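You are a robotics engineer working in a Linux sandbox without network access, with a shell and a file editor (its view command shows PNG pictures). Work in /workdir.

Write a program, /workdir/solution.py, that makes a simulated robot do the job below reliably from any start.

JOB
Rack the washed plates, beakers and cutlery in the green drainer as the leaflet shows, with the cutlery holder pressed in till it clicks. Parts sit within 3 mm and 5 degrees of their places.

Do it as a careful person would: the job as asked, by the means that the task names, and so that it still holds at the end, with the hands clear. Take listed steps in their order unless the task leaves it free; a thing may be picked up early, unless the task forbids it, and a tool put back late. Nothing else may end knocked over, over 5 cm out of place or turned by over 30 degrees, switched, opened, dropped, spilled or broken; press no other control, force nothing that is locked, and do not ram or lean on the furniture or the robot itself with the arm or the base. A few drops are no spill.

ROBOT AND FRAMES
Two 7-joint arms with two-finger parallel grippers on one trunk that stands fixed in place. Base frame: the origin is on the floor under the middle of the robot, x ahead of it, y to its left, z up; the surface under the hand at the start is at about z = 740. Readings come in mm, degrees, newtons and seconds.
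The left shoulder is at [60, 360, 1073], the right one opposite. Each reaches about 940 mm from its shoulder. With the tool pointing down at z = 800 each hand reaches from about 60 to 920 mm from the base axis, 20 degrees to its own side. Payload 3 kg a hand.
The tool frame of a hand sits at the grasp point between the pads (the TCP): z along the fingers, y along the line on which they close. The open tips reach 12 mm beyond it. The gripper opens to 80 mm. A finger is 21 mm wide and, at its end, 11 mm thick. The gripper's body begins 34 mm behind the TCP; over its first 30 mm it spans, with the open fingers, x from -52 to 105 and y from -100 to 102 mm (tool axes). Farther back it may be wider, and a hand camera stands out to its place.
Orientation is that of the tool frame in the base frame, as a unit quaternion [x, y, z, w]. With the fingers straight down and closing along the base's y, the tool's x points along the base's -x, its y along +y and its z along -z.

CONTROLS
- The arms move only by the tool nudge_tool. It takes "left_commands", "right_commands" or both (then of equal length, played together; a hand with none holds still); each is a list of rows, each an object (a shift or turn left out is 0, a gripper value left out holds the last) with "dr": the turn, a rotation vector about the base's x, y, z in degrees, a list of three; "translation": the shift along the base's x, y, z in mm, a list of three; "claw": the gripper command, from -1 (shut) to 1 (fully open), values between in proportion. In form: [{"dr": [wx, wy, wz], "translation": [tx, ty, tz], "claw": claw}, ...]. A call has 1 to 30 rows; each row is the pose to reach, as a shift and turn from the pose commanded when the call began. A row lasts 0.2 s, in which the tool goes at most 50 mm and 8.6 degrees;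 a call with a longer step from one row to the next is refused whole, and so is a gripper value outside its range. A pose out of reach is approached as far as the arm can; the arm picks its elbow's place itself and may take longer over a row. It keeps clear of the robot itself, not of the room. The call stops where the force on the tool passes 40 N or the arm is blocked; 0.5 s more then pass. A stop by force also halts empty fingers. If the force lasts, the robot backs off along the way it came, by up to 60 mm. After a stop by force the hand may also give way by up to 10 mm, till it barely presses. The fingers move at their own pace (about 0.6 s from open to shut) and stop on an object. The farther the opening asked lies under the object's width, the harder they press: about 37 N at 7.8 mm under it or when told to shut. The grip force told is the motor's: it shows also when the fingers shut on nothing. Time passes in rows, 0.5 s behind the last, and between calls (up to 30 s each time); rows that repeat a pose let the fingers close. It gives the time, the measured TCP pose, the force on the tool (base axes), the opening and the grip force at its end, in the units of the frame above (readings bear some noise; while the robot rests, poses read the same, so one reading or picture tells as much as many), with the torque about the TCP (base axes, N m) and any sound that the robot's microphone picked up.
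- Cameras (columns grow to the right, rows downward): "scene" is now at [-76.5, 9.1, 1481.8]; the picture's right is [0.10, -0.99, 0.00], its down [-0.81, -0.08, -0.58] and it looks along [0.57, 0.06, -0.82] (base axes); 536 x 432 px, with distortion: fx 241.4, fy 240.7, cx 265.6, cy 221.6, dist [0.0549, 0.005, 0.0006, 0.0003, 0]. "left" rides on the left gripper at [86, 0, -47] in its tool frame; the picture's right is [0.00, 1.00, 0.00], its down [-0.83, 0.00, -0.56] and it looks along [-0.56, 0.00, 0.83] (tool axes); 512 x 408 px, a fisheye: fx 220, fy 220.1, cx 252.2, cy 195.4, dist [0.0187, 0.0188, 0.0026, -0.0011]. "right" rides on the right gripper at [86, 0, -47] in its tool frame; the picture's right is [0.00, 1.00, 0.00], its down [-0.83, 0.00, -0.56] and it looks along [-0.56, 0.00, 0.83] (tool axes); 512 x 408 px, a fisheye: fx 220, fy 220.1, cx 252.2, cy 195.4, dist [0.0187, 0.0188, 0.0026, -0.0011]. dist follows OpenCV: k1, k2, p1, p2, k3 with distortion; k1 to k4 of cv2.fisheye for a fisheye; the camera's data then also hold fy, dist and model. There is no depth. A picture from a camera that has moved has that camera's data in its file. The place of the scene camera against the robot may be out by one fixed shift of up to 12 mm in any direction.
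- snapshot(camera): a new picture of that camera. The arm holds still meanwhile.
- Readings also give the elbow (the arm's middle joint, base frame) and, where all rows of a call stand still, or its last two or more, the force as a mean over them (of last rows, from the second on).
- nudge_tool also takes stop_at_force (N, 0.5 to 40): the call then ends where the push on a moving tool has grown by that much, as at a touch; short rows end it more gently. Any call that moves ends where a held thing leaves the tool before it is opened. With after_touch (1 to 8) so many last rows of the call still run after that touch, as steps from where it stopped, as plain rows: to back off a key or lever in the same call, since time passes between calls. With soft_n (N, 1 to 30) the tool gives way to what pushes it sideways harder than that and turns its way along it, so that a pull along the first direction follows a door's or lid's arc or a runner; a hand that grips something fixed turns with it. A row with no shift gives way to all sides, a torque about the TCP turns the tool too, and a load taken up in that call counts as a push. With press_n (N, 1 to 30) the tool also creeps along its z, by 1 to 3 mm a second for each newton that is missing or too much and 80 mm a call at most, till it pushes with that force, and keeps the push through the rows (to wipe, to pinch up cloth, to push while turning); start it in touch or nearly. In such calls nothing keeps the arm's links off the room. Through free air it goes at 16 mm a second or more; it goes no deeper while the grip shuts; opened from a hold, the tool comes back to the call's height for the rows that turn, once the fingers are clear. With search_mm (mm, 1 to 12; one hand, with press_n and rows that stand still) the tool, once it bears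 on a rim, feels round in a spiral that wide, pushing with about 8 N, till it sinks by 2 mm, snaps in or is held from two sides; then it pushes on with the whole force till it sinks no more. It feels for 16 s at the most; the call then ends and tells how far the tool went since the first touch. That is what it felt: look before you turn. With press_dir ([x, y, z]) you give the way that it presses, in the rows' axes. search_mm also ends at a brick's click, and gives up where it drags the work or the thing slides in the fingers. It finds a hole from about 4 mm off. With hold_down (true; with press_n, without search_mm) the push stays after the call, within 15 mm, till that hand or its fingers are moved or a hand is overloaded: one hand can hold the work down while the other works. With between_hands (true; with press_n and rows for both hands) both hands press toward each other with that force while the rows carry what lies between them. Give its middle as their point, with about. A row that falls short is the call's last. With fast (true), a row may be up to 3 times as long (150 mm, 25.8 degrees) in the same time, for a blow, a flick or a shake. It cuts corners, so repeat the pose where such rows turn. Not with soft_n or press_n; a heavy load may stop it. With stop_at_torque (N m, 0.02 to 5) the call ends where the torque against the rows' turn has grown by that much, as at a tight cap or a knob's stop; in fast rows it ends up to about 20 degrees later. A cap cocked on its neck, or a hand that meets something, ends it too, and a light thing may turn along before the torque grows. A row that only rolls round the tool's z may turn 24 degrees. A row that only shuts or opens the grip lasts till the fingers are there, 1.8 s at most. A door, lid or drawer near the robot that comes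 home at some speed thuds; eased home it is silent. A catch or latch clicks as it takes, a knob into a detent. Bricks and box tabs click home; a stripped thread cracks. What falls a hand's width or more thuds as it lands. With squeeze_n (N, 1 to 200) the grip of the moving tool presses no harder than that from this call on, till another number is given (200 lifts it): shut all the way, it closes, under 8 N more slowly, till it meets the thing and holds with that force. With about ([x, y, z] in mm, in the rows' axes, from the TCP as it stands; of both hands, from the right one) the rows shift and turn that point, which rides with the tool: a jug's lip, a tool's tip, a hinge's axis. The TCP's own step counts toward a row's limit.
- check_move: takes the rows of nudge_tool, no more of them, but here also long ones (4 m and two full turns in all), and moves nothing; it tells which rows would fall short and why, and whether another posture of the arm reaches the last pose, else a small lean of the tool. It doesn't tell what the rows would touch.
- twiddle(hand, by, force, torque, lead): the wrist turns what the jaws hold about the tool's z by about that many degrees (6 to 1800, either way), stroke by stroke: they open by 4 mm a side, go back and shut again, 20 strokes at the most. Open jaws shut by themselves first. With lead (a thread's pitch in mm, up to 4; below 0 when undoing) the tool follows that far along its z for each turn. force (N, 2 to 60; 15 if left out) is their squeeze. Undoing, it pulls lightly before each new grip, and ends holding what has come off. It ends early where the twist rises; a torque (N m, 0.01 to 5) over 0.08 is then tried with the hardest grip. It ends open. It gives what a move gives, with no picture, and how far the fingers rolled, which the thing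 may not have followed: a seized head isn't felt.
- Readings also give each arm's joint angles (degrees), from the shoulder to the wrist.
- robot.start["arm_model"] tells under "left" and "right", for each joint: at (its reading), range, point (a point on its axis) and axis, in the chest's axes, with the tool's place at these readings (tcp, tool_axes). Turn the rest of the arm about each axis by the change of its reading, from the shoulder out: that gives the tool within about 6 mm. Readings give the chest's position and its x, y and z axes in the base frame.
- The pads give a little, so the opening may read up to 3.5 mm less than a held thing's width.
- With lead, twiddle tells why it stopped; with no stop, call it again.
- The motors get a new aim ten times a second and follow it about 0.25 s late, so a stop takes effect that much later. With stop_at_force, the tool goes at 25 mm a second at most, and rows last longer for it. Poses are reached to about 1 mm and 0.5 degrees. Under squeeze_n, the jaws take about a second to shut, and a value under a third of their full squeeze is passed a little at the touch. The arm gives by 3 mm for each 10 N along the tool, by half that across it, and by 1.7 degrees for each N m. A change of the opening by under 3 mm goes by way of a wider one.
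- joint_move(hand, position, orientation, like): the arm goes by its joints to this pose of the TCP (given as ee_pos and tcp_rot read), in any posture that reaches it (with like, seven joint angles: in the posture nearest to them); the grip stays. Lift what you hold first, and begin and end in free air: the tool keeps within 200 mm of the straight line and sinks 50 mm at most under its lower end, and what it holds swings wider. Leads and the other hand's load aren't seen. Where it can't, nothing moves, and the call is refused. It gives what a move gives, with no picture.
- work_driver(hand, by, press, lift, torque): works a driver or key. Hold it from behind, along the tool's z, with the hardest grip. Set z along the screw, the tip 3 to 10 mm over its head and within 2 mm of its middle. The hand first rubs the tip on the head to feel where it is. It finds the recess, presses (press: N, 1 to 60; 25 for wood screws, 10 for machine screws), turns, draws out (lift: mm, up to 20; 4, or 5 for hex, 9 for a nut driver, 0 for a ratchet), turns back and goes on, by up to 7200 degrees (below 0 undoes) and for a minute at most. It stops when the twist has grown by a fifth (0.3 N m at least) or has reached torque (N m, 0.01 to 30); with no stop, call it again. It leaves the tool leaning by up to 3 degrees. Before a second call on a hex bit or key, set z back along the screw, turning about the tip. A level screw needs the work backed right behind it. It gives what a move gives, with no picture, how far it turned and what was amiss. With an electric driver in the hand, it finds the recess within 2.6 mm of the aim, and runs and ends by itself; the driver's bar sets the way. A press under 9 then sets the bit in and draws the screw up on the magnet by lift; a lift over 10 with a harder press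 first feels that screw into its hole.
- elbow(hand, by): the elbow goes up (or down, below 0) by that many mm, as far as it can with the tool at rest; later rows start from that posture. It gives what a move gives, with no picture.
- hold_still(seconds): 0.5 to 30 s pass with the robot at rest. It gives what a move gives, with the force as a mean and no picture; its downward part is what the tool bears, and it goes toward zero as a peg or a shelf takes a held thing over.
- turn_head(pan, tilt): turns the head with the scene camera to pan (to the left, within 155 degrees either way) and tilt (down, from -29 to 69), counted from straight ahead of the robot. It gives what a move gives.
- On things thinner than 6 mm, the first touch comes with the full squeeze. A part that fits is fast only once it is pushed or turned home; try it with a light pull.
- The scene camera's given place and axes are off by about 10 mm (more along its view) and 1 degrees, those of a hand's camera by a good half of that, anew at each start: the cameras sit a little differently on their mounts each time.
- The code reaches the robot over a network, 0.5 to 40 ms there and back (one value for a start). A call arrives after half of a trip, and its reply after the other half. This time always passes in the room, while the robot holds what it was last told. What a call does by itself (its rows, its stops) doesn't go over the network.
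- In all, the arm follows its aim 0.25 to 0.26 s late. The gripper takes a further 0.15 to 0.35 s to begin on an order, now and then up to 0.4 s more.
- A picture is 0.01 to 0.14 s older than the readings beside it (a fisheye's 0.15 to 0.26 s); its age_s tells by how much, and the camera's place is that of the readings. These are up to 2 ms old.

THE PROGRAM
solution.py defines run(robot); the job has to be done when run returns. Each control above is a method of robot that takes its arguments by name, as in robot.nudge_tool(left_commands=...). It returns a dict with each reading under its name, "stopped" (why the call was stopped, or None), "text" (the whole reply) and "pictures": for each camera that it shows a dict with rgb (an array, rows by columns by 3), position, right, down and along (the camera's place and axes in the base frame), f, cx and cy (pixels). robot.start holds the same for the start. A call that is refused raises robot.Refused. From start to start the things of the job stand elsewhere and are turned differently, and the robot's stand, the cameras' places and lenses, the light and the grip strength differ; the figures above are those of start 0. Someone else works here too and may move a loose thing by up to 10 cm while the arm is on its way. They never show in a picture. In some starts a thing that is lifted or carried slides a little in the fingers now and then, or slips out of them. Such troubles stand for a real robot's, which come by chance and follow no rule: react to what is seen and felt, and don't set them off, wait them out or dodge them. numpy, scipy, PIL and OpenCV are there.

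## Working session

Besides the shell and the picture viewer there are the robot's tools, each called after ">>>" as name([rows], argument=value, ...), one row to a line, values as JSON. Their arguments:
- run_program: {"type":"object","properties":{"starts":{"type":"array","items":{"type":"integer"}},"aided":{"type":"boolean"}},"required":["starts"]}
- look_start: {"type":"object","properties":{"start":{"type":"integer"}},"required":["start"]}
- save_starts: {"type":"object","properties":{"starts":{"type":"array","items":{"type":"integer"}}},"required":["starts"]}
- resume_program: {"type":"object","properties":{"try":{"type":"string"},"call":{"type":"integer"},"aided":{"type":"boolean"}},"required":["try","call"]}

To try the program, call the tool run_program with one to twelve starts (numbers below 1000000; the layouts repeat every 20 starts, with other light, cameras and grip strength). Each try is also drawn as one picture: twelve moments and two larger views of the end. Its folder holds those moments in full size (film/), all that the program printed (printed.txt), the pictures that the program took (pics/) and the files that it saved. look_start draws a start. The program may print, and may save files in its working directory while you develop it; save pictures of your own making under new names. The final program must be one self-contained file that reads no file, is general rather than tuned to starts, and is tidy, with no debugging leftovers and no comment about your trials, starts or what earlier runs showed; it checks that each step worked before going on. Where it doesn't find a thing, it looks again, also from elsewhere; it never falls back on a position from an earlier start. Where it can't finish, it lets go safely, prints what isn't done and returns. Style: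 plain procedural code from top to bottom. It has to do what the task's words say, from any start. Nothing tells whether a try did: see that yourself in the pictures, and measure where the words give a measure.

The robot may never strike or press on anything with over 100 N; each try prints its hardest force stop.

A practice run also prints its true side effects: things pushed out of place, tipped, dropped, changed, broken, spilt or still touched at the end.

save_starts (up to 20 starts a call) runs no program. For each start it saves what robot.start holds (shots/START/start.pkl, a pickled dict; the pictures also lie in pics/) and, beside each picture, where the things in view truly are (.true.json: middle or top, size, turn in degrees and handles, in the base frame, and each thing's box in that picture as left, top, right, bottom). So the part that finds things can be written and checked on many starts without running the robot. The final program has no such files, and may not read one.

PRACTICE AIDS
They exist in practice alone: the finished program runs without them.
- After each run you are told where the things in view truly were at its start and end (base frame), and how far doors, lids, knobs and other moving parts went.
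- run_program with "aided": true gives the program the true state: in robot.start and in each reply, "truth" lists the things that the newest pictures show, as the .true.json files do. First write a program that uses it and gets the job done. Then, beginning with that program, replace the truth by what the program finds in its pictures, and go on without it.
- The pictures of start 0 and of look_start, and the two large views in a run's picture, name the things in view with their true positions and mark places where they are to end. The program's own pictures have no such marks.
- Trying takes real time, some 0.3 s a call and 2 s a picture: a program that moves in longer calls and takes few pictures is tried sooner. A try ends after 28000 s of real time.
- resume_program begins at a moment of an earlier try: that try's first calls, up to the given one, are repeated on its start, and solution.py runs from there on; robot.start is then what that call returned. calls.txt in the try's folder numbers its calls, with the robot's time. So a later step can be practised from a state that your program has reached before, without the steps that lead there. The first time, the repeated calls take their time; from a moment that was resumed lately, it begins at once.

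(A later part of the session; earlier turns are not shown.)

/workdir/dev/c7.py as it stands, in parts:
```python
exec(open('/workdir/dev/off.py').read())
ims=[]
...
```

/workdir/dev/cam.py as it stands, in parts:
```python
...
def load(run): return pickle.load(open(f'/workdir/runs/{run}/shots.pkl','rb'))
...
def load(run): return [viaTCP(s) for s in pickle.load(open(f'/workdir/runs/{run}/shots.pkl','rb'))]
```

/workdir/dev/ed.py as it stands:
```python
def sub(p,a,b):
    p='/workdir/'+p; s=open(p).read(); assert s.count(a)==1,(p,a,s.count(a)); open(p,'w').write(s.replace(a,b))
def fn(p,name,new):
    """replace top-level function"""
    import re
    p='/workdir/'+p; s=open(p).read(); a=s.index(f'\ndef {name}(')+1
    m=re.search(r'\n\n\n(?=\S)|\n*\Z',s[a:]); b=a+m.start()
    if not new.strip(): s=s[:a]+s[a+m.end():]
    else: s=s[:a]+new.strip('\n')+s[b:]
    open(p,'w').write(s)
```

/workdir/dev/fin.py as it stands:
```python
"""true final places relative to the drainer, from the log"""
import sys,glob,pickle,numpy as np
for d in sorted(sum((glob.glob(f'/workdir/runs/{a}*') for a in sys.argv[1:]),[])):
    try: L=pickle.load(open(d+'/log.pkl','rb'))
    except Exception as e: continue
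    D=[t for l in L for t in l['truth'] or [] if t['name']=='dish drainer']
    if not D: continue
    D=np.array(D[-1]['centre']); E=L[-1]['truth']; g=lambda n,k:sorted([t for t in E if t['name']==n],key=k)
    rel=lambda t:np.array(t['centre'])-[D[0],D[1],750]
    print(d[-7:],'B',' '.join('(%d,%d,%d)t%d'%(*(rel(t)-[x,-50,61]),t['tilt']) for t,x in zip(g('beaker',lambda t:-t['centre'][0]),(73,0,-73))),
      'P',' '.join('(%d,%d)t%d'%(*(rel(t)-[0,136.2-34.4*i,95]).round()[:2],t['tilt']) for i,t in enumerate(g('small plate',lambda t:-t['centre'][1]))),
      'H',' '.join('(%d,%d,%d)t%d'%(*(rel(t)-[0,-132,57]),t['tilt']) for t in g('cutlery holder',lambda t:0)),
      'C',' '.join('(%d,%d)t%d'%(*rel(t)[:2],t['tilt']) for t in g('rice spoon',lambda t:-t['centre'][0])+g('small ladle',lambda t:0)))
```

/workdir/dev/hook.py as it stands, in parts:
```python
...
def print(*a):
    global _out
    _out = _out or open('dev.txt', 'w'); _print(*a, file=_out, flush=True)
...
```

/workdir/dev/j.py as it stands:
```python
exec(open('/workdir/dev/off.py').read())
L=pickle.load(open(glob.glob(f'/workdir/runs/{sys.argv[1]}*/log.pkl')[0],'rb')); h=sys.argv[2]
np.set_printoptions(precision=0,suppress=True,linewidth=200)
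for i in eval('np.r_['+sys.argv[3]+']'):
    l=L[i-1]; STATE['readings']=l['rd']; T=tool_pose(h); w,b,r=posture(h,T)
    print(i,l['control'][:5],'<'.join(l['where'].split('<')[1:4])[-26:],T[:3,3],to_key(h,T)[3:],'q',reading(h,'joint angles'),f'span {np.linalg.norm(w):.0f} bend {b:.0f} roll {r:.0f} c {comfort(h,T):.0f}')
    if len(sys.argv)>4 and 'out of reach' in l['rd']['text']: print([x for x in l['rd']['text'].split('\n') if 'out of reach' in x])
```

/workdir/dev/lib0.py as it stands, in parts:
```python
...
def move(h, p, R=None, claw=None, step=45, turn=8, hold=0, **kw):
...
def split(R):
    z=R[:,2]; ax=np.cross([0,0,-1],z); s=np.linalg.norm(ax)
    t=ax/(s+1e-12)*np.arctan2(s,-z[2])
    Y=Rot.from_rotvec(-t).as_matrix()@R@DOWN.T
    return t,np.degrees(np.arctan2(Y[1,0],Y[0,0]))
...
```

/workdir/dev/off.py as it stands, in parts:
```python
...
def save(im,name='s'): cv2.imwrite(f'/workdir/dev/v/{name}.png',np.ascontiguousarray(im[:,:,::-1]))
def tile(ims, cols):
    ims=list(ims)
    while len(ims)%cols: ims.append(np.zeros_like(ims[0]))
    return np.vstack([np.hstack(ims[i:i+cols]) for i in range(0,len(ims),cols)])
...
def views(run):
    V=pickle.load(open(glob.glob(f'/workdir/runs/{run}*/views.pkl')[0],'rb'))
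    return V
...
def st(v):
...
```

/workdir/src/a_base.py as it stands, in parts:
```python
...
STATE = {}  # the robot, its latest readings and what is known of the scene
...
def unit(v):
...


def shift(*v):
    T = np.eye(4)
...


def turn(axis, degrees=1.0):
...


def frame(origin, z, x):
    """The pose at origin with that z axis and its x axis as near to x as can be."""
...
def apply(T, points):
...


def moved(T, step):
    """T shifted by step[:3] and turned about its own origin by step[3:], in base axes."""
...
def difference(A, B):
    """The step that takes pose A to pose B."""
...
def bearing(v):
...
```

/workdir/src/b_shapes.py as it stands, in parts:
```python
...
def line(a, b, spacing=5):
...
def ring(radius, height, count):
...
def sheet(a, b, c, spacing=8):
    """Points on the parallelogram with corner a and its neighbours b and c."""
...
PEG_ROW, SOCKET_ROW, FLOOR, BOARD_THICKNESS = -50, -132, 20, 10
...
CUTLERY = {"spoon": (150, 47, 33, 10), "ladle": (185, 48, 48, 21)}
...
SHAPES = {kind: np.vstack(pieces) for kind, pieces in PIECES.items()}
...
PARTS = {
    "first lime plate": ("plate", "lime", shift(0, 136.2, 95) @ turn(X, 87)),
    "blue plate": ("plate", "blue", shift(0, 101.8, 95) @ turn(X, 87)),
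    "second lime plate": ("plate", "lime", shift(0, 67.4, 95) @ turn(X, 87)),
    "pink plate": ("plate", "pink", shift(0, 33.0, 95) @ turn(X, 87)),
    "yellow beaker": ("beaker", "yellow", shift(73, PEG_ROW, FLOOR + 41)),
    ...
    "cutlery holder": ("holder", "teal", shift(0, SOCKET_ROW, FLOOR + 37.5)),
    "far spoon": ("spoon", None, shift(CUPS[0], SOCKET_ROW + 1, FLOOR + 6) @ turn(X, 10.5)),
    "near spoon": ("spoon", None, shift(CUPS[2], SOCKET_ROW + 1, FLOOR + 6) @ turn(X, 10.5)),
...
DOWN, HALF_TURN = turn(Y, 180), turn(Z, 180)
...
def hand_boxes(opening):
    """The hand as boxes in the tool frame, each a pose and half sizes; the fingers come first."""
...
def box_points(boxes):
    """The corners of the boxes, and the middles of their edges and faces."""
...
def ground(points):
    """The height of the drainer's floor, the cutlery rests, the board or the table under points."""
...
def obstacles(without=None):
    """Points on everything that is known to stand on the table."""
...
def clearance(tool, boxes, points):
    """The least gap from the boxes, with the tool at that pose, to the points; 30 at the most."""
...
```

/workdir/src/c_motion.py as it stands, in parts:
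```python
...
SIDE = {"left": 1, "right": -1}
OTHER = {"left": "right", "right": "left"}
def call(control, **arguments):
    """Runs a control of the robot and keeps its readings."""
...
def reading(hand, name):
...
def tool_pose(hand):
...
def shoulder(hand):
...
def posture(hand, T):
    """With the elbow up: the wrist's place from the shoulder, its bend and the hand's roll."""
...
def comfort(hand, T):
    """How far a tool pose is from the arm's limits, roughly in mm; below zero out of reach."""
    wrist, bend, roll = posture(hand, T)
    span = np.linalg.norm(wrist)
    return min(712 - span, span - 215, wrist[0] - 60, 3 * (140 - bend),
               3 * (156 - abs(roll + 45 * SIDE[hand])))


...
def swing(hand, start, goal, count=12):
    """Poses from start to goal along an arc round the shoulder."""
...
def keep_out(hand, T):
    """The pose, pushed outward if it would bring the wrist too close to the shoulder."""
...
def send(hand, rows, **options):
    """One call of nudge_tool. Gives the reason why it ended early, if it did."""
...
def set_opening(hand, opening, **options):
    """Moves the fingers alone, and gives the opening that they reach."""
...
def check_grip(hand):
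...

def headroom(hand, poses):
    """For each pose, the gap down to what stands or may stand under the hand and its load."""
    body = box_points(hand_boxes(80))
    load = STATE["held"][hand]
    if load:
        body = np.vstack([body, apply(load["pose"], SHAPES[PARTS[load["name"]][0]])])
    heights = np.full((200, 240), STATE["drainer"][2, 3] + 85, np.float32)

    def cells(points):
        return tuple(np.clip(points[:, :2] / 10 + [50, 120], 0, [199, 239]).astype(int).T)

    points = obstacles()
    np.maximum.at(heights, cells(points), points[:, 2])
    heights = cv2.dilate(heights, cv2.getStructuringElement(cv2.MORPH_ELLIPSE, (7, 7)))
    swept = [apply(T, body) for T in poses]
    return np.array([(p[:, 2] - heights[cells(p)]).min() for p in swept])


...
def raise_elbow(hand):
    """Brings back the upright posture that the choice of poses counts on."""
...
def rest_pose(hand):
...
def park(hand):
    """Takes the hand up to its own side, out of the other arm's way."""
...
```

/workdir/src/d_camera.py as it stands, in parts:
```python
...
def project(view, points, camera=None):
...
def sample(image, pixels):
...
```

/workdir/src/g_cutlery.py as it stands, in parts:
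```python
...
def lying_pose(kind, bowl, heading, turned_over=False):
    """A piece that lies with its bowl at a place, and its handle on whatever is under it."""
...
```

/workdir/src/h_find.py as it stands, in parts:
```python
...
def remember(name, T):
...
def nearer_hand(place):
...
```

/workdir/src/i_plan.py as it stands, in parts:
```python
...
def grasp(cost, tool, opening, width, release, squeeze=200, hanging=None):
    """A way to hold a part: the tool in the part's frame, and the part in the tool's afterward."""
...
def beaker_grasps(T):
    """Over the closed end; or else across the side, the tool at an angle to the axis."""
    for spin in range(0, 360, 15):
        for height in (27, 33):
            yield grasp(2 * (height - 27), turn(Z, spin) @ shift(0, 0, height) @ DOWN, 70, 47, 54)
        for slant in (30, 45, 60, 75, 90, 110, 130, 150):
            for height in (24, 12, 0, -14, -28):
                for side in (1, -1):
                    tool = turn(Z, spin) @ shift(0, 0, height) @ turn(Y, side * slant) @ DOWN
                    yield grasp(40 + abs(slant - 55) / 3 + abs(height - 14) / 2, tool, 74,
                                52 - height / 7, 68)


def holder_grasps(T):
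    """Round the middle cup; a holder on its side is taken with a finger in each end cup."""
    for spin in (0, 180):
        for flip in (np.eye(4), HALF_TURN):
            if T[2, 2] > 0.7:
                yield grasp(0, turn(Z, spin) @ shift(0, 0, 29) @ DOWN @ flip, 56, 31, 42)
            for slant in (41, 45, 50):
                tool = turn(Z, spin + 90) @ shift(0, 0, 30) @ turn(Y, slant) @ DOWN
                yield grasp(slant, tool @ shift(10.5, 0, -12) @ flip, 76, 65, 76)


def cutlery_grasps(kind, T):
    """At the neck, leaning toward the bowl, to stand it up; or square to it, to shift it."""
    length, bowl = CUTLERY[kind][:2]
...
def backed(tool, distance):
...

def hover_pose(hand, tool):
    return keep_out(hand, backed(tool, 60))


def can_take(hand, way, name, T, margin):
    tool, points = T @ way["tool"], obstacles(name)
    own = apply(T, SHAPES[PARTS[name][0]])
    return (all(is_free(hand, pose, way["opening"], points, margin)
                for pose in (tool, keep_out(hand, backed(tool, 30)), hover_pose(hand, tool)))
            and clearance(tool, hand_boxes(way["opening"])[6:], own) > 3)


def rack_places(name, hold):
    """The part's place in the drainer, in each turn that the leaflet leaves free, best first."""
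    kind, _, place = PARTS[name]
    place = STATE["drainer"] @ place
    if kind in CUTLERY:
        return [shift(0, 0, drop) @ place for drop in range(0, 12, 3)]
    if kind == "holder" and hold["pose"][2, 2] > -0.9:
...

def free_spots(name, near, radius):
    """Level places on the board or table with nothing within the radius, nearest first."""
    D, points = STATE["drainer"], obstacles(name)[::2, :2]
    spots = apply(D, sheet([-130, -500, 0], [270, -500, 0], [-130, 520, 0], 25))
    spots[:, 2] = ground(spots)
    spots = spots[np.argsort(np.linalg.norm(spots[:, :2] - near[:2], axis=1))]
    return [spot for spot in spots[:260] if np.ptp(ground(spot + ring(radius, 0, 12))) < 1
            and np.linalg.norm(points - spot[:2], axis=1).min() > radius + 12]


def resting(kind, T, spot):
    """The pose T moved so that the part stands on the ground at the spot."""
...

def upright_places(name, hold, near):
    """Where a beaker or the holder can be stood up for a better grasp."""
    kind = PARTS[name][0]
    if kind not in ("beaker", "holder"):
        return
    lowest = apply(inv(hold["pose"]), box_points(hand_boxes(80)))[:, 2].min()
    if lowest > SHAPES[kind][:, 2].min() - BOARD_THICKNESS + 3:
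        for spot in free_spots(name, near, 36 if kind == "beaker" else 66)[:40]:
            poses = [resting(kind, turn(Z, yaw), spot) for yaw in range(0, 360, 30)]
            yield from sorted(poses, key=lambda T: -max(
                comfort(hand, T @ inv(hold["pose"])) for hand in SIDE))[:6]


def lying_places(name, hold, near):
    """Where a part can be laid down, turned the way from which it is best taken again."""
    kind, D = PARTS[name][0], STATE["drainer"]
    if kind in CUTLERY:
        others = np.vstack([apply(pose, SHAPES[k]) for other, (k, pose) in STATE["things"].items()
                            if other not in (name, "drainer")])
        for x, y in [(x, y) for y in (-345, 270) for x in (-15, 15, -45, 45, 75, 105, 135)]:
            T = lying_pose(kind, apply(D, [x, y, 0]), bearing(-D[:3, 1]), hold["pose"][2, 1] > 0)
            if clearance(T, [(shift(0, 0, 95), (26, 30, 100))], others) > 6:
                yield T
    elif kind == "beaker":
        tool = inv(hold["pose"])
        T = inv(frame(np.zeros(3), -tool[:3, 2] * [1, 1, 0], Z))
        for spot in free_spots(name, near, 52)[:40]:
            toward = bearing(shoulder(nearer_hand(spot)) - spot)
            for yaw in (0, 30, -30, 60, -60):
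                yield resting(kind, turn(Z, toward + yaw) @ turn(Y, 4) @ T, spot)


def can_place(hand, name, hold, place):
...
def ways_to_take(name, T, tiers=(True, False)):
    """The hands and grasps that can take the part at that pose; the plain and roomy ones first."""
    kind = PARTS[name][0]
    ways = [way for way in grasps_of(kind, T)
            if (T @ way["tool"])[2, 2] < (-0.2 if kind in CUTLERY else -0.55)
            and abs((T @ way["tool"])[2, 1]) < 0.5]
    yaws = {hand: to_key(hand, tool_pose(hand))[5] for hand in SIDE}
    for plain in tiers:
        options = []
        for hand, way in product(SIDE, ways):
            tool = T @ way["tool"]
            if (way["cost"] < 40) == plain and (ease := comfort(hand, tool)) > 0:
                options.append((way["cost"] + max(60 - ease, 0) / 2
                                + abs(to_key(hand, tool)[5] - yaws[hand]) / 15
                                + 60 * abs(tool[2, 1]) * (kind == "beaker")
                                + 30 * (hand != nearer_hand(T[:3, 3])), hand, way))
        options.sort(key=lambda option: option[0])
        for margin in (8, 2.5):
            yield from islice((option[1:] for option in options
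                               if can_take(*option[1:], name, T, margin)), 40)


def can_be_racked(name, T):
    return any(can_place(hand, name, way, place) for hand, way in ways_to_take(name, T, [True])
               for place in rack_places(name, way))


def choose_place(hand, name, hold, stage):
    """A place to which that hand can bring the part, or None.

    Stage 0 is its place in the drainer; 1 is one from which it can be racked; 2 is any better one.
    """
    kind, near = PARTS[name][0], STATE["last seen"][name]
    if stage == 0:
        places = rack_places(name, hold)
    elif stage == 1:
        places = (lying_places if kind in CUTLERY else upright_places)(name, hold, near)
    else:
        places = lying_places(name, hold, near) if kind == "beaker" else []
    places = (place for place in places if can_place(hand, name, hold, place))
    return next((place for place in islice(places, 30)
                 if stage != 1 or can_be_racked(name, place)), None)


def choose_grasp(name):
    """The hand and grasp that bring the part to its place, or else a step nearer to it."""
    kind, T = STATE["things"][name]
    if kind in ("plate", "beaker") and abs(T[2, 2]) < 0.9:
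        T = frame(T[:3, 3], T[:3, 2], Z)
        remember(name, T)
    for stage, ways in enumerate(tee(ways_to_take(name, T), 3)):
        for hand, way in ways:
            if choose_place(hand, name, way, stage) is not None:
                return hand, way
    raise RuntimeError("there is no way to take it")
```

```bash
cd /workdir; cat > dev/mv.py <<'E'
"""when racked things moved"""
import sys,glob,pickle,numpy as np
for d in sorted(sum((glob.glob(f'/workdir/runs/{a}*') for a in sys.argv[2:]),[])):
    L=pickle.load(open(d+'/log.pkl','rb')); D=np.array([t for l in L for t in l['truth'] or [] if t['name']=='dish drainer'][-1]['centre']); D[2]=750
    for i in range(1,len(L)):
        if not L[i-1]['truth']: continue
        for t in L[i]['truth']:
            if sys.argv[1] not in t['name']: continue
            p=t['centre']-D
            if abs(p[0])>120 or abs(p[1])>190 or p[2]>110: continue
            o=min([o for o in L[i-1]['truth'] if o['name']==t['name']],key=lambda o:np.linalg.norm(o['centre']-D-p)); q=o['centre']-D
            mine=L[i]['tag'] and sys.argv[1] in L[i]['tag'] and any(L[i]['held'].values()) and abs(p[2]-q[2])>1.5
            if not mine and (np.abs(p-q).max()>1.5 or abs(o['tilt']-t['tilt'])>1.5): print(d[-3:],i+1,L[i]['tag'],'<'.join(L[i]['where'].split('<')[1:4]),q,o['tilt'],'>',p,t['tilt'])
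E
python dev/mv.py beaker 024_start105 024_start108 024_start113 024_start117 024_start119;  python dev/mv.py holder 024_start105 024_start108 024_start113 024_start119
```

```text
105 176 purple beaker set_opening<let_go<put [ 72. -50.  61.] 0 > [ 75. -50.  61.] 0
108 147 purple beaker set_opening<let_go<put [ 73. -49.  61.] 0 > [ 76. -49.  61.] 0
113 177 purple beaker set_opening<let_go<put [ 73. -50.  61.] 0 > [ 77. -50.  61.] 0
113 197 orange beaker set_opening<let_go<put [-73. -49.  62.] 2 > [-74. -51.  61.] 0
113 197 orange beaker set_opening<let_go<put [  0. -50.  61.] 0 > [  3. -50.  61.] 0
117 171 purple beaker set_opening<let_go<put [ 73. -49.  61.] 0 > [ 77. -49.  61.] 0
117 195 orange beaker set_opening<let_go<put [  0. -51.  61.] 0 > [  2. -51.  61.] 0
119 184 purple beaker set_opening<let_go<put [ 73. -52.  61.] 0 > [ 77. -52.  61.] 0
119 207 orange beaker set_opening<let_go<put [  0. -49.  61.] 0 > [  3. -49.  61.] 0
108 180 cutlery holder follow<travel<put [ 182. -470.   98.] 0 > [   0. -131.   97.] 1
113 231 cutlery holder follow<travel<put [ -56. -498.   98.] 0 > [  -1. -132.   97.] 1
```

```bash
cd /workdir; python - <<'E'
exec(open('/workdir/dev/off.py').read())
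V=views('024_start113'); ims=[]
for i,x in ((61,10.5),):
    v=V[i]; st(v); w=v['opening']; print(w,v['camera'])
    s=10; ys=np.arange(-5,45,1/s); zs=np.arange(15,-40,-1/s)
    for sg in (1,-1):
        P=np.stack(np.broadcast_arrays(x,sg*(w/2+ys[None,:]),zs[:,None]),-1)
        im=np.uint8(sample(v['rgb'],project(v,apply(v['tool'],P)))).copy()
        for y in range(0,45,5): cv2.line(im,(int((y+5)*s),0),(int((y+5)*s),im.shape[0]),(255,255,0) if y%10==0 else (120,120,0),1); cv2.putText(im,str(y),(int((y+5)*s)+2,12),0,.4,(255,0,0))
        for z in range(10,-40,-5): cv2.line(im,(0,int((15-z)*s)),(im.shape[1],int((15-z)*s)),(255,255,0) if z%10==0 else (120,120,0),1); cv2.putText(im,str(z),(2,int((15-z)*s)-2),0,.4,(255,0,0))
        ims.append(im)
save(tile(ims,2))
E
```

```text
17.7 right
```

View /workdir/dev/v/s.png

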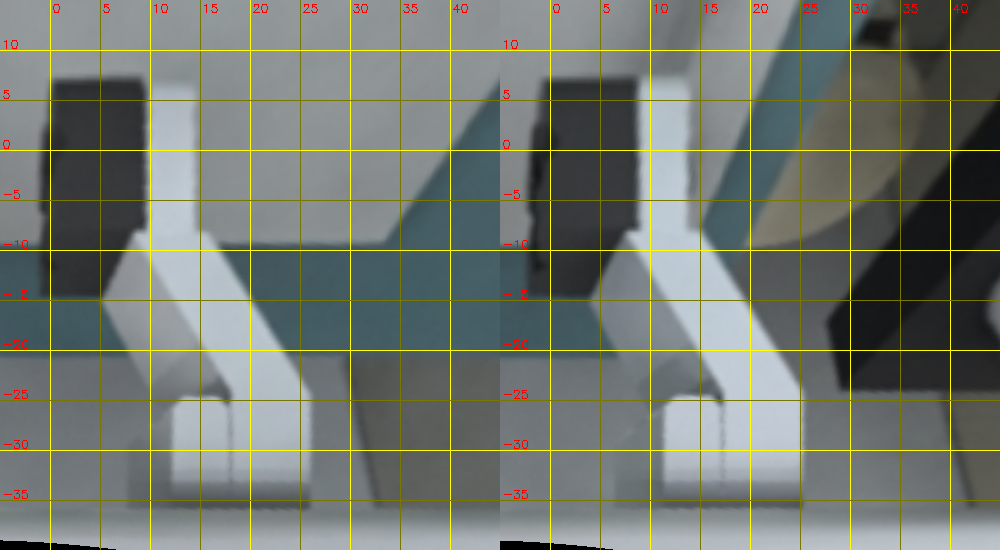

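```bash
cd /workdir; python - <<'E'
import pickle,numpy as np
for r in ('024_start108','024_start119'):
    L=pickle.load(open(f'/workdir/runs/{r}/log.pkl','rb')); last=None
    D=np.array([t for l in L for t in l['truth'] or [] if t['name']=='dish drainer'][-1]['centre'])
    for i,l in enumerate(L):
        for t in l['truth'] or []:
            if 'holder' in t['name'] and abs(t['centre'][1]-D[1]+132)<10:
                k=(tuple(t['centre']-D),t['tilt'],t['yaw'])
                if k!=last: print(r[-3:],i+1,l['tag'],'<'.join(l['where'].split('<')[:4]),*map(int,k[0]),k[1:],np.array(l['rd']['right_ee_pos'])-D,l['rd']['right_force'])
                last=k
E
grep -A6 "holder call" runs/024_start108/dev.txt
```

```text
108 180 cutlery holder send<follow<travel<put 0 -131 53 (1, 90.0) [  -1.  -131.9   83.6] [0.7, -0.5, 0.0]
108 182 cutlery holder send<follow<put<rack -1 -133 33 (2, 90.0) [  -2.3 -132.8   63.6] [0.3, 0.0, -0.4]
108 183 cutlery holder send<follow<put<rack -1 -132 20 (2, 89.0) [  -2.1 -132.9   50.3] [0.4, 0.9, -0.6]
108 184 cutlery holder press_home<put<rack<rack 0 -132 14 (0, 89.0) [  -0.5 -131.8   43.6] [-0.2, -1.1, 0.4]
108 201 far spoon send<follow<put<rack 0 -133 14 (1, 89.0) [  43.9 -140.1   82.1] [-0.2, 2.2, -0.1]
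108 202 far spoon send<follow<put<rack 0 -133 14 (2, 89.0) [  44.3 -140.    77.1] [0.1, -0.1, 0.5]
108 226 near spoon send<follow<put<rack 0 -133 14 (2, 90.0) [ -45.2 -141.1   83.4] [1.1, -0.8, 0.2]
108 227 near spoon send<follow<put<rack 0 -134 14 (3, 90.0) [ -44.7 -140.2   74.9] [0.9, 0.3, 1.9]
108 260 ladle send<set_opening<let_go<put 0 -134 14 (4, 90.0) [ -39.4 -740.9  285.7] [-0.3, -0.7, 0.5]
119 221 cutlery holder send<follow<travel<put -1 -132 52 (1, -90.0) [   0.3 -132.1   81.7] [-1.1, 0.1, -0.6]
119 224 cutlery holder send<follow<put<rack -1 -132 34 (1, -91.0) [  -0.3 -132.1   63.5] [0.6, 0.4, -1.0]
119 225 cutlery holder send<follow<settle<put -1 -132 33 (1, -91.0) [  -0.3 -132.1   62.4] [0.7, 0.1, 0.1]
119 226 cutlery holder send<follow<put<rack -1 -132 21 (1, -91.0) [  -0.4 -132.6   49.6] [0.9, -0.4, -0.1]
119 227 cutlery holder press_home<put<rack<rack 0 -132 14 (0, -90.0) [   1.8 -132.3   42.6] [-1.7, -0.3, 1.3]
119 273 near spoon send<follow<put<rack 0 -133 14 (1, -90.0) [ -45.  -142.    76.8] [0.8, 0.2, 0.0]
== cutlery holder call 170 t 315
   grasp right at [ 587.3 -344.2  779.7] tilt 1/25 tool [-0.2  0.5 -4.1] cost 0 comfort 230 0.0s
   hand: shift [-0.   0.4 -0.2] turn 1.2 w 31.1 err [ 0.2 -0.   2.5] tilt 1.2/1
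   >> 184 nudge_tool the right tool went since the first touch: [1.6, 1.0, -5.8]
   >> 184 nudge_tool heard: snap
   >> 184 nudge_tool row 5 (right hand): it sank and bears again, or is held from two sides
   sits 1.8 0.3 s0.77 err [0.5 1.4 0.8] tilt 0.1/0
```

```bash
cd /workdir; rm -rf dev/src_024; cp -r src dev/src_024
python - <<'E'
exec(open('dev/ed.py').read())
C='src/c_motion.py'
sub(C,"""    return min(712 - span, span - 215, wrist[0] - 60, 3 * (140 - bend),
""","""    return min(712 - span, span - 215, wrist[0] - 60, 3 * (140 - bend), 3 * (bend - 10),
""")
fn(C,'follow','''
def rows_to(hand, poses):
    """The poses as rows of nudge_tool."""
    steps = [difference(tool_pose(hand), T).tolist() for T in poses]
    return [{"translation": step[:3], "dr": step[3:]} for step in steps]


def can_follow(hand, poses):
    """Asks the robot whether its arm gets through the poses from its present posture."""
    try:
        reply = call("check_move", **{hand + "_commands": rows_to(hand, poses)})
    except RuntimeError:
        return False
    return "every row is in reach" in reply["text"]


def paced(way, step):
    """Poses along the way, about a step apart and closer at both ends."""
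    legs = np.array([difference(a, b) for a, b in zip(way, way[1:])])
    rows_for = np.maximum(np.linalg.norm(legs[:, :3], axis=1) / step,
                          np.linalg.norm(legs[:, 3:], axis=1) / min(7, step / 3)) + 1e-6
    marks = np.r_[0, np.cumsum(rows_for)]
    count = int(np.ceil(marks[-1])) + (marks[-1] > 1)
    pace = np.minimum(np.minimum(np.arange(count) + 1, count - np.arange(count)), 2)
    progress = np.interp(np.cumsum(pace) / pace.sum() * marks[-1], marks, np.arange(len(way)))
    leg = np.minimum(progress.astype(int), len(legs) - 1)
    return [moved(way[i], legs[i] * (p - i)) for i, p in zip(leg, progress)]


def follow(hand, way, step=40, opening=None, rest=1, **options):
    """Moves through the poses, easing in and out. Tells whether a touch ended the move."""
    goal, claw = way[-1], {} if opening is None else {"claw": opening / 40 - 1}
    for _ in range(6):
        way = paced([tool_pose(hand)] + way, step) + [goal] * rest
        why = send(hand, [row | claw for row in rows_to(hand, way[:30])], **options)
        if "as much as was asked" in why:
            return True
        gaps = [np.linalg.norm(difference(tool_pose(hand), T)) for T in way[:30]]
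        if "left the tool" in why:
            set_opening(hand, 0)
            check_grip(hand)
        elif why and why != "out of reach":
            raise RuntimeError(why)
        way = way[np.argmin(gaps) + 1 if why else 30:]
        if len(way) <= rest:
            break
    if np.linalg.norm(difference(tool_pose(hand), goal)) > 10:
        STATE["tangled"].add(hand)
        raise RuntimeError(f"the {hand} hand fell short of its pose")
    return False
''')
fn(C,'headroom','''
def headroom(poses, load):
    """For each pose, the gap down to what stands or may stand under the hand and its load."""
    body = box_points(hand_boxes(80))
    if load:
        body = np.vstack([body, apply(load["pose"], SHAPES[PARTS[load["name"]][0]])])
    heights = np.full((200, 240), STATE["drainer"][2, 3] + 85, np.float32)

    def cells(points):
        return tuple(np.clip(points[:, :2] / 10 + [50, 120], 0, [199, 239]).astype(int).T)

    points = obstacles()
    np.maximum.at(heights, cells(points), points[:, 2])
    heights = cv2.dilate(heights, cv2.getStructuringElement(cv2.MORPH_ELLIPSE, (7, 7)))
    swept = [apply(T, body) for T in poses]
    return np.array([(p[:, 2] - heights[cells(p)]).min() for p in swept])
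''')
fn(C,'travel','''
def route(hand, start, goal, load=None):
    """Poses that go up, across over everything that stands in the way, and down to the goal."""
    across = [keep_out(hand, T) for T in swing(hand, start, goal, 25)]
    needed = np.array([T[2, 3] for T in across]) + np.maximum(25 - headroom(across, load), 0)
    heights = np.minimum(np.maximum.accumulate(needed), np.maximum.accumulate(needed[::-1])[::-1])
    across = [shift(0, 0, z - T[2, 3]) @ T for z, T in zip(heights, across)]
    way = swing(hand, start, across[0], 5)[1:] + across + swing(hand, across[-1], goal, 5)[1:-1]
    return [keep_out(hand, T) for T in way] + [goal]


def travel(hand, goal, opening=None):
    """Brings the hand to the goal, with the other one out of its way."""
    if np.linalg.norm(difference(goal, rest_pose(hand))) > 1:
        park(OTHER[hand])
    follow(hand, route(hand, tool_pose(hand), goal, STATE["held"][hand]), opening=opening, rest=2)
    raise_elbow(hand)
''')

B='src/b_shapes.py'
s=open(B).read().replace("SOCKET_ROW + 1, FLOOR + 6) @ turn(X, 10.5))","SOCKET_ROW + 2.5, FLOOR + 6) @ turn(X, 10.3))"); open(B,'w').write(s)

P='src/i_plan.py'
sub(P,"""        for height in (27, 33):
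            yield grasp(2 * (height - 27), turn(Z, spin) @ shift(0, 0, height) @ DOWN, 70, 47, 54)
""","""        yield grasp(0, turn(Z, spin) @ shift(0, 0, 33) @ DOWN, 70, 47, 52)
""")
fn(P,'holder_grasps','''
def holder_grasps(T):
    """Round the middle cup. On its side: with a finger in each end cup, or by its base."""
    for spin, flip in product((0, 180), (np.eye(4), HALF_TURN)):
        if T[2, 2] > 0.7:
            yield grasp(0, turn(Z, spin) @ shift(0, 0, 29) @ DOWN @ flip, 56, 31, 42)
        for slant in (41, 45, 50):
            tool = turn(Z, spin + 90) @ shift(0, 0, 30) @ turn(Y, slant) @ DOWN
            yield grasp(slant, tool @ shift(10.5, 0, -12) @ flip, 76, 65, 76)
        for x in (-22.25, 22.25):
            tool = turn(Z, spin) @ frame([x, 19.5, -34.75], -Y, X) @ flip
            yield grasp(60, tool, 24, 5.5, 20)
''')
E
cat dev/plantest.py
```

```text
exec(open('/workdir/dev/off.py').read())
rng=np.random.default_rng(int(sys.argv[2]) if len(sys.argv)>2 else 0)
for s in eval(sys.argv[1]):
    g=world(s); left={k:g(n) for k,n in TN.items()}
    for name,(kind,_,_) in PARTS.items():
        t=left[kind].pop(0)
        if kind in CUTLERY: T=lying_pose(kind,np.add(t['centre'],[0,-(CUTLERY[kind][0]-CUTLERY[kind][1])/2,0]),-90,len(sys.argv)>3)
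        elif kind=='holder': T=shift(t['centre'])@turn(Z,t['yaw']+90 if t['tilt']<45 else rng.uniform(0,360))@turn(X,t['tilt'])
        else: T=shift(t['centre'])@turn(Z,rng.uniform(0,360) if t['tilt']!=53 else 90)@turn(X,t['tilt'])
        if kind=='holder' and t['tilt']>45: T=shift(0,0,sinkage(kind,T)[0])@T
        remember(name,T)
    out=[]
    for name,(kind,_,place) in PARTS.items():
        for k in range(4):
            t0=time.time()
            try: hand,way=choose_grasp(name)
            except RuntimeError as e: out.append(f'{name}:FAIL({time.time()-t0:.0f}s)'); break
            T=STATE['things'].pop(name)[1]; STATE['held'][hand]=dict(way,name=name); P,racks=destination(hand); STATE['held'][hand]=None
            out.append(f"{kind[0]}{hand[0].upper()}{way['cost']:.0f}/{comfort(hand,T@way['tool']):.0f}/{comfort(hand,P@inv(way['pose'])):.0f}"+('' if racks else '>')+(f'({time.time()-t0:.0f}s)' if time.time()-t0>1.5 else '')+(f"d{P[2,3]-776:.0f}" if racks and kind in CUTLERY else ''))
            remember(name,P)
            if racks: break
        remember(name,STATE['drainer']@place)
    print(s,' '.join(out),flush=True)
```

```bash
cd /workdir; python - <<'E'
exec(open('dev/ed.py').read())
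P='src/i_plan.py'
fn(P,'hover_pose','''
def hover_pose(hand, tool):
    return keep_out(hand, backed(tool, 60))


def lift_poses(way, T, tool):
    """Straight up; for a flat plate, in an arc over its far edge."""
    inward = unit((T[:3, 3] - tool[:3, 3]) * [1, 1, 0])
    arc = ((0, 10), (5, 35), (20, 70), (42, 100), (62, 125), (66, 150))
    return [shift(side * inward + up * Z) @ tool
            for side, up in (arc if way["pivots"] else ((0, 15), (0, 70)))]


def heights_over(kind, racks):
    """How high over its place a part is brought, and from where on it is lowered slowly."""
    heights = {"plate": (165, 78), "beaker": (95, 66), "holder": (40, 20)}
    return heights.get(kind, (90, 76)) if racks else (40, 15)
''')
fn(P,'upright_places','''
def upright_places(hand, name, hold):
    """Where a beaker or the holder can be stood up for a better grasp."""
    kind = PARTS[name][0]
    lowest = apply(inv(hold["pose"]), box_points(hand_boxes(80)))[:, 2].min()
    if kind != "plate" and lowest > SHAPES[kind][:, 2].min() - BOARD_THICKNESS + 3:
        for spot in free_spots(name, 36 if kind == "beaker" else 66)[:40]:
            poses = [resting(kind, turn(Z, yaw), spot) for yaw in range(0, 360, 30)]
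            yield from sorted(poses, key=lambda T: -comfort(hand, T @ inv(hold["pose"])))[:4]
''')
fn(P,'free_spots','''
def free_spots(name, radius):
    """Level places on the board or table with nothing within the radius, nearest the part first."""
    D, points = STATE["drainer"], obstacles(name)[::2, :2]
    spots = apply(D, sheet([-130, -500, 0], [270, -500, 0], [-130, 520, 0], 25))
    spots[:, 2] = ground(spots)
    spots = spots[np.argsort(np.linalg.norm((spots - STATE["last seen"][name])[:, :2], axis=1))]
    return list(islice((spot for spot in spots if np.ptp(ground(spot + ring(radius, 0, 12))) < 1
                        and np.linalg.norm(points - spot[:2], axis=1).min() > radius + 12), 60))
''')
sub(P,'else 66)[:40]:','else 66):')
fn(P,'lying_places','''
def cutlery_places(name, hold):
    """Where a piece of cutlery can be laid on the board, with its handle toward +y."""
    kind, D = PARTS[name][0], STATE["drainer"]
    others = np.vstack([apply(pose, SHAPES[k]) for other, (k, pose) in STATE["things"].items()
                        if other not in (name, "drainer")])
    for y, x in product((-345, 270), (-15, 15, -45, 45, 75, 105, 135)):
        T = lying_pose(kind, apply(D, [x, y, 0]), bearing(-D[:3, 1]), hold["pose"][2, 1] > 0)
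        if clearance(T, [(shift(0, 0, 95), (26, 30, 100))], others) > 6:
            yield T


def lying_places(name, hold):
    """Where a beaker or the holder can be laid down with its top toward an arm."""
    kind = PARTS[name][0]
    T = inv(frame(np.zeros(3), -inv(hold["pose"])[:3, 2] * [1, 1, 0], Z))
    if kind in ("beaker", "holder"):
        radius, taper = (52, 4) if kind == "beaker" else (76, 0)
        for spot, yaw in product(free_spots(name, radius)[::2], (0, 40, -40, 80, -80)):
            toward = bearing(shoulder(nearer_hand(spot)) - spot)
            yield resting(kind, turn(Z, toward + yaw) @ turn(Y, taper) @ T, spot)
''')
sub(P,'''            if (way["cost"] < 40) == plain and (ease := comfort(hand, tool)) > 0:
                options.append((way["cost"] + max(60 - ease, 0) / 2
''','''            if (way["cost"] < 40) == plain and (ease := comfort(hand, tool)) > 0:
                ease = min(ease, comfort(hand, lift_poses(way, T, tool)[-1]))
                options.append((way["cost"] + max(50 - ease, 0)
''')
fn(P,'can_be_racked','')
fn(P,'choose_place','''
def choose_place(hand, name, hold, stage):
    """A place to which that hand can bring the part, or None.

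    Stage 0 is its place in the drainer. From a place of stage 1 it can be racked with a new
    grasp, and from one of stage 2 it can be brought to stage 1.
    """
    if stage == 0:
        return next((T for T in rack_places(name, hold) if can_place(hand, name, hold, T)), None)
    if stage == 2:
        places = lying_places(name, hold)
    elif PARTS[name][0] in CUTLERY:
        places = cutlery_places(name, hold)
    else:
        places = upright_places(hand, name, hold)
    places = (T for T in places if comfort(hand, T @ inv(hold["pose"])) > 35
              and can_place(hand, name, hold, T))
    for T in islice(places, 30):
        onward = islice(ways_to_take(name, T, [stage == 1]), 10)
        if any(choose_place(taker, name, way, stage - 1) is not None for taker, way in onward):
            return T
    return None


def rehearse(hand, name, way, place, racks):
    """Whether the arm can go through all of taking the part and bringing it to the place."""
    kind, T = STATE["things"][name]
    tool, end = T @ way["tool"], place @ inv(way["pose"])
    lifted = [keep_out(hand, pose) for pose in lift_poses(way, T, tool)]
    above = keep_out(hand, shift(0, 0, heights_over(kind, racks)[0]) @ end)
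    going = route(hand, tool_pose(hand), hover_pose(hand, tool))
    carrying = route(hand, lifted[-1], above, way | {"name": name})
    return can_follow(hand, going[2::3] + [tool] + lifted[1::2] + carrying[2::3] + [end])
''')
fn(P,'choose_grasp','''
def choose_grasp(name):
    """The hand and grasp that bring the part to its place, or else a step nearer to it."""
    kind, T = STATE["things"][name]
    if kind in ("plate", "beaker") and abs(T[2, 2]) < 0.9:
        T = frame(T[:3, 3], T[:3, 2], Z)
        remember(name, T)
    for stage, ways in enumerate(tee(ways_to_take(name, T), 3)):
        plans = ((hand, way, place) for hand, way in ways
                 if (place := choose_place(hand, name, way, stage)) is not None)
        for hand, way, place in islice(plans, 20):
            if rehearse(hand, name, way, place, stage == 0):
                return hand, way
    raise RuntimeError("there is no way to take it")
''')
sub('dev/plantest.py',"rng=np","def can_follow(hand,poses):\n    assert len(poses)<=30,len(poses)\n    return True\nrng=np")
E
(python dev/plantest.py "range(0,10)" > /tmp/p0.txt 2>&1 &); timeout 550 python dev/plantest.py "range(10,20)" > /tmp/p1.txt 2>&1; sleep 20; cat /tmp/p0.txt /tmp/p1.txt
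```

```text
0 pR0/52/44 pL0/52/116 pL0/51/122 pL0/34/127 bR47/155/131(2s) bR0/54/47 bR0/59/36 hR0/21/32 sR0/52/180d0 sR0/51/186d0 lL16/22/14d0
1 pL0/43/118 pL0/89/124 pL0/61/130 pL0/52/136 bR0/101/82 bR0/45/65 bR0/66/51 hR0/23/51 sR0/60/140d0 sR0/55/179d0 lR0/54/171d0
2 pL0/22/106 pL0/69/111 pL0/50/117 pL0/47/122 bR48/193/76 bR0/70/64 bR0/82/52 hR0/41/48 sR0/50/140d0 sR0/48/170d0 lR0/50/162d0
3 pL0/20/106 pL0/70/111 pL0/52/117 pL0/40/122 bR0/43/79 bR0/74/64 bR0/94/52 hR0/34/48 sR0/50/140d0 sR0/48/170d0 lR0/50/162d0
4 pL0/25/114 pL0/80/119 pL0/62/125 pL0/38/131 bR0/21/70 bR0/2/55 bR0/73/43 hR0/55/41 sR0/55/175d0 sR0/52/183d0 lR0/45/174d0
5 pL0/32/130 pL0/52/137 pL0/61/144 pL0/19/151 bR52/84/79>(32s) bR57/67/101>(11s) bR0/87/57 bR0/31/42 bR0/75/30 hR0/34/31 sR0/65/190d0 sR0/60/185d0 lR0/51/193d0
6 pL0/18/106 pL0/80/111 pL0/54/117 pL0/52/122 bR52/73/17(2s) bR47/49/43>(20s) bR52/44/170>(9s) bR0/13/64 bR0/89/52 hR0/41/48 sR0/50/140d0 sR0/48/170d0 lR0/50/162d0
7 pL0/29/136 pL0/80/143 pL0/57/150 pL0/42/147 bR0/79/69 bR0/92/52 bR0/48/38 hR0/18/41 sR0/71/195d0 sR0/65/188d0 lR0/63/194d0
8 pL0/12/90 pL0/78/103 pL0/59/107 pL0/37/112 bR0/47/78 bR0/71/65 bL0/56/29 hR0/44/47 sR0/43/133d0 sR0/46/160d0 lL0/24/84d0
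10 pR0/55/52 pL0/61/109 pL0/54/114 pL0/37/119 bR47/179/110(2s) bR0/27/55 bR0/69/45 hR0/39/39 sR0/48/167d0 sR0/48/173d0 lL0/23/80d0
11 pL0/35/118 pL0/67/124 pL0/52/130 pL0/44/136 bR0/92/82 bR0/19/65 bR0/68/51 hR0/72/51 sR0/60/140d0 sR0/55/179d0 lR0/54/171d0
12 pL0/35/110 pL0/103/115 pL0/51/121 pL0/50/127 bR0/92/92 bR0/32/74 bR0/100/60 hR0/46/58 sR0/54/107d0 sR0/50/165d0 lR0/51/148d0
13 pL0/32/110 pL0/92/115 pL0/53/121 pL0/55/127 bR0/81/92 bR0/50/74 bR0/99/60 hR50/45/129> hR0/10/58 sR0/54/107d0 sR0/50/165d0 lR0/51/148d0
14 pL0/21/106 pL0/91/111 pL0/55/117 pL0/49/122 bR0/57/79 bR0/68/64 bR0/85/52 hR0/34/48 sR0/50/140d0 sR0/48/170d0 lR0/50/162d0
15 pR0/68/55 pL0/69/119 pL0/50/125 pL0/40/131 bR0/73/70 bR0/65/55 bR0/36/43 hR0/66/41 sR0/55/175d0 sR0/52/183d0 lR0/45/174d0
16 pL0/28/136 pL0/68/143 pL0/62/150 pL0/54/147 bR0/88/69 bR0/43/52 bR0/97/38 hR0/53/41 sR0/71/195d0 sR0/65/188d0 lR0/63/194d0
17 pL0/27/118 pL0/67/124 pL0/56/130 pL0/47/136 bL0/10/92 bR0/65/65 bR53/73/63>(11s) bR57/66/46>(9s) bR0/90/51 hR50/3/135> hR0/18/51 sR0/60/140d0 sR0/55/179d0 lR0/54/171d0
18 pL0/27/106 pL0/56/111 pL0/54/117 pL0/40/122 bR0/46/79 bR0/81/64 bR57/33/66>(17s) bR0/97/52 hR0/43/48 sR0/50/140d0 sR0/48/170d0 lR0/50/162d0
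19 pR0/55/44 pL0/62/116 pL0/52/122 pL0/23/127 bR0/17/60 bR48/64/145>(11s) bR0/65/47 bL0/69/45 hR0/17/32 sR0/52/180d0 sR0/51/186d0 lL16/22/14d0
```

```bash
cd /workdir; python - <<'E'
exec(open('/workdir/dev/off.py').read())
rows=[]
for d in sorted(glob.glob('runs/02[24]*/log.pkl')):
    L=pickle.load(open(d,'rb'))
    for l in L:
        if 'set_opening<take' in l['where'] or 'set_opening<let_go' in l['where']:
            STATE['readings']=l['rd']
            h=min(SIDE,key=lambda h:tool_pose(h)[2,3]); T=tool_pose(h); w,b,r=posture(h,T); q=reading(h,'joint angles')
            rows.append((b,q[5],q[4],q[2],np.linalg.norm(w),r+q[6]))
R=np.array(rows); R=R[np.argsort(R[:,0])]
np.set_printoptions(precision=0,linewidth=200)
print(len(R),np.percentile(R[:,0],[2,10,25,50,75])); print(R[:36].T)
E
```

```text
341 [ 3. 13. 21. 33. 46.]
[[   1.    1.    1.    1.    1.    2.    2.    3.    3.    4.    6.    8.    8.    8.    8.    8.    8.    9.    9.   10.   10.   11.   11.   11.   12.   12.   12.   12.   12.   12.   12.   12.
    12.   13.   13.   13.]
 [  -2.   -1.    0.   -1.   -0.    2.   -2.    0.    3.    0.   33.    9.    4.    8.   32.    8.    8.   10.    5.   16.    7.    0.   12.   18.    9.   12.   44.    4.   12.   10.   12.   15.
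     6.   14.   14.   14.]
 [  29.   15.  -32.  -15.  -29.  -19.  -18.    6.   -4.   -9.   95.  -22.   69.    3.   98.   -9.   -5.  -84.  104.   93.   22.  109.   82.   84.   28.   -6.   89. -110.   76.   46.    2.  -71.
    39.  -22.   13.   -0.]
 [   6.    2.    0.   -1.   -1.    4.   -2.   -2.    3.    2.  117.   10.   11.   -0.  117.    2.    1.    7.    4.  -26.   10.   42.   -6.  -31.    8.    4.  110.  -12.   -3.    6.   -5.   15.
    28.    9.   -7.   -2.]
 [ 252.  253.  265.  249.  247.  271.  248.  283.  289.  289.  214.  325.  353.  336.  199.  556.  558.  281.  260.  272.  414.  254.  275.  271.  412.  372.  234.  245.  282.  386.  296.  315.
   297.  527.  378.  309.]
 [-151.  -23.   54.  136.  -77.  -73. -129.  -14. -127.    3.  -21. -105.  -55. -145.   21.    6.    3.   81.  -70.  -97.   31. -165. -151. -158.   12.  -18. -191. -270. -153.  -35.   -2.  111.
  -109.   15. -136.   -1.]]
```

```bash
cd /workdir; python - <<'E'
exec(open('dev/ed.py').read())
sub('src/c_motion.py',""" 3 * (bend - 10),
""","""
""")
E
(python dev/plantest.py "[0,1,2,5,6,8]" > /tmp/p0.txt 2>&1 &); timeout 550 python -m cProfile -o /tmp/prof dev/plantest.py "[10,13,17,18,19]" > /tmp/p1.txt 2>&1; cat /tmp/p0.txt /tmp/p1.txt; python -c "
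import pstats; pstats.Stats('/tmp/prof').sort_stats('cumtime').print_stats(22)" | cut -c1-130 | tail -26
```

```text
0 pR0/52/213 pL0/243/163 pL0/160/168 pL0/111/163 bR0/21/233 bR0/242/179 bR0/239/129 hR0/123/126 sR0/104/180d0 sR0/62/186d0 lL16/22/14d0
1 pL0/130/201 pL0/136/195 pL0/228/189 pL0/194/184 bR0/105/183 bR0/206/242 bR0/66/198 hR0/133/210 sR0/162/140d0 sR0/137/179d0 lR0/83/171d0
2 pL0/98/156 pL0/204/173 pL0/213/188 pL0/148/182 bR48/193/203 bR0/191/248 bR0/88/199 hR0/203/175 sR0/148/140d0 sR0/109/170d0 lR0/53/162d0
5 pL0/122/174 pL0/247/170 pL0/218/165 pL0/79/161 bR73/171/63>(15s) bR57/173/101>(12s) bR0/142/221 bR0/149/157 bR0/176/96 hR0/173/122 sR0/135/200d0 sR0/96/194d0 lR0/51/197d0
6 pL0/98/156 pL0/161/173 pL0/217/188 pL0/172/182 bR47/48/160(2s) bR57/66/149>(13s) bR0/93/248 bR0/135/199 hR0/202/175 sR0/148/140d0 sR0/109/170d0 lR0/53/162d0
8 pL0/66/90 pL0/184/106 pL0/210/124 pL0/112/144 bR0/212/196 bR0/188/230 bR0/93/165 hR0/228/192 sR0/130/133d0 sR0/75/160d0 lL0/24/143d0
10 pR0/55/184 pL0/221/132 pL0/163/153 pL0/107/171 bR0/71/231 bR0/189/215 bR0/193/161 hR0/193/157 sR0/114/167d0 sR0/75/173d0 lL0/23/101d0
13 pL0/106/200 pL0/135/204 pL0/243/198 pL0/200/192 bR0/168/154 bR0/225/211 bR0/118/233 hR60/138/119>(3s) hR50/46/129> hR0/98/166 sR0/168/107d0 sR0/145/165d0 lR0/90/148d0
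17 pL0/110/201 pL0/207/195 pL0/248/189 pL0/133/184 bR0/24/183 bR0/217/242 orange beaker:FAIL(6s) hR50/70/138> hR0/133/152 sR0/162/140d0 sR0/137/179d0 lR0/83/171d0
18 pL0/108/156 pL0/232/173 pL0/241/188 pL0/120/182 bR0/227/194 bR0/159/248 bR57/88/66>(23s) bR0/114/199 hR0/189/196 sR0/148/140d0 sR0/109/170d0 lR0/53/162d0
19 pR0/57/213 pL0/217/163 pL0/178/168 pL0/91/163 bR0/113/233 bR57/52/100>(15s) bR0/207/179 bL0/204/161 hR0/52/126 sR0/104/180d0 sR0/62/186d0 lL16/22/14d0

   ncalls  tottime  percall  cumtime  percall filename:lineno(function)
    528/1    0.075    0.000   89.868   89.868 {built-in method builtins.exec}
        1    0.014    0.014   89.868   89.868 dev/plantest.py:1(<module>)
       60    0.002    0.000   83.204    1.387 <string>:1441(choose_grasp)
      127    0.003    0.000   59.804    0.471 <string>:1448(<genexpr>)
    56569   14.871    0.000   52.892    0.001 <string>:268(posture)
      267    0.431    0.002   46.100    0.173 <string>:1384(ways_to_take)
    11600    1.091    0.000   34.671    0.003 <string>:313(keep_out)
      287    0.019    0.000   25.754    0.090 <string>:1403(<genexpr>)
     2081    0.062    0.000   25.735    0.012 <string>:1302(can_take)
       59    0.005    0.000   23.397    0.397 <string>:1430(rehearse)
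      118    0.039    0.000   22.455    0.190 <string>:419(route)
  282/246    0.005    0.000   22.107    0.090 <string>:1407(choose_place)
     5273    0.071    0.000   19.524    0.004 <string>:464(is_free)
    17776    0.140    0.000   17.469    0.001 <string>:285(comfort)
   899052    4.717    0.000   14.663    0.000 <string>:26(unit)
     2251    0.008    0.000   14.323    0.006 {built-in method builtins.all}
     4842    0.016    0.000   11.324    0.002 <string>:1305(<genexpr>)
     2116    0.036    0.000   10.900    0.005 <string>:1376(can_place)
     2797    0.967    0.000   10.723    0.004 <string>:225(clearance)
       70    0.015    0.000    9.546    0.136 <string>:1421(<genexpr>)
```

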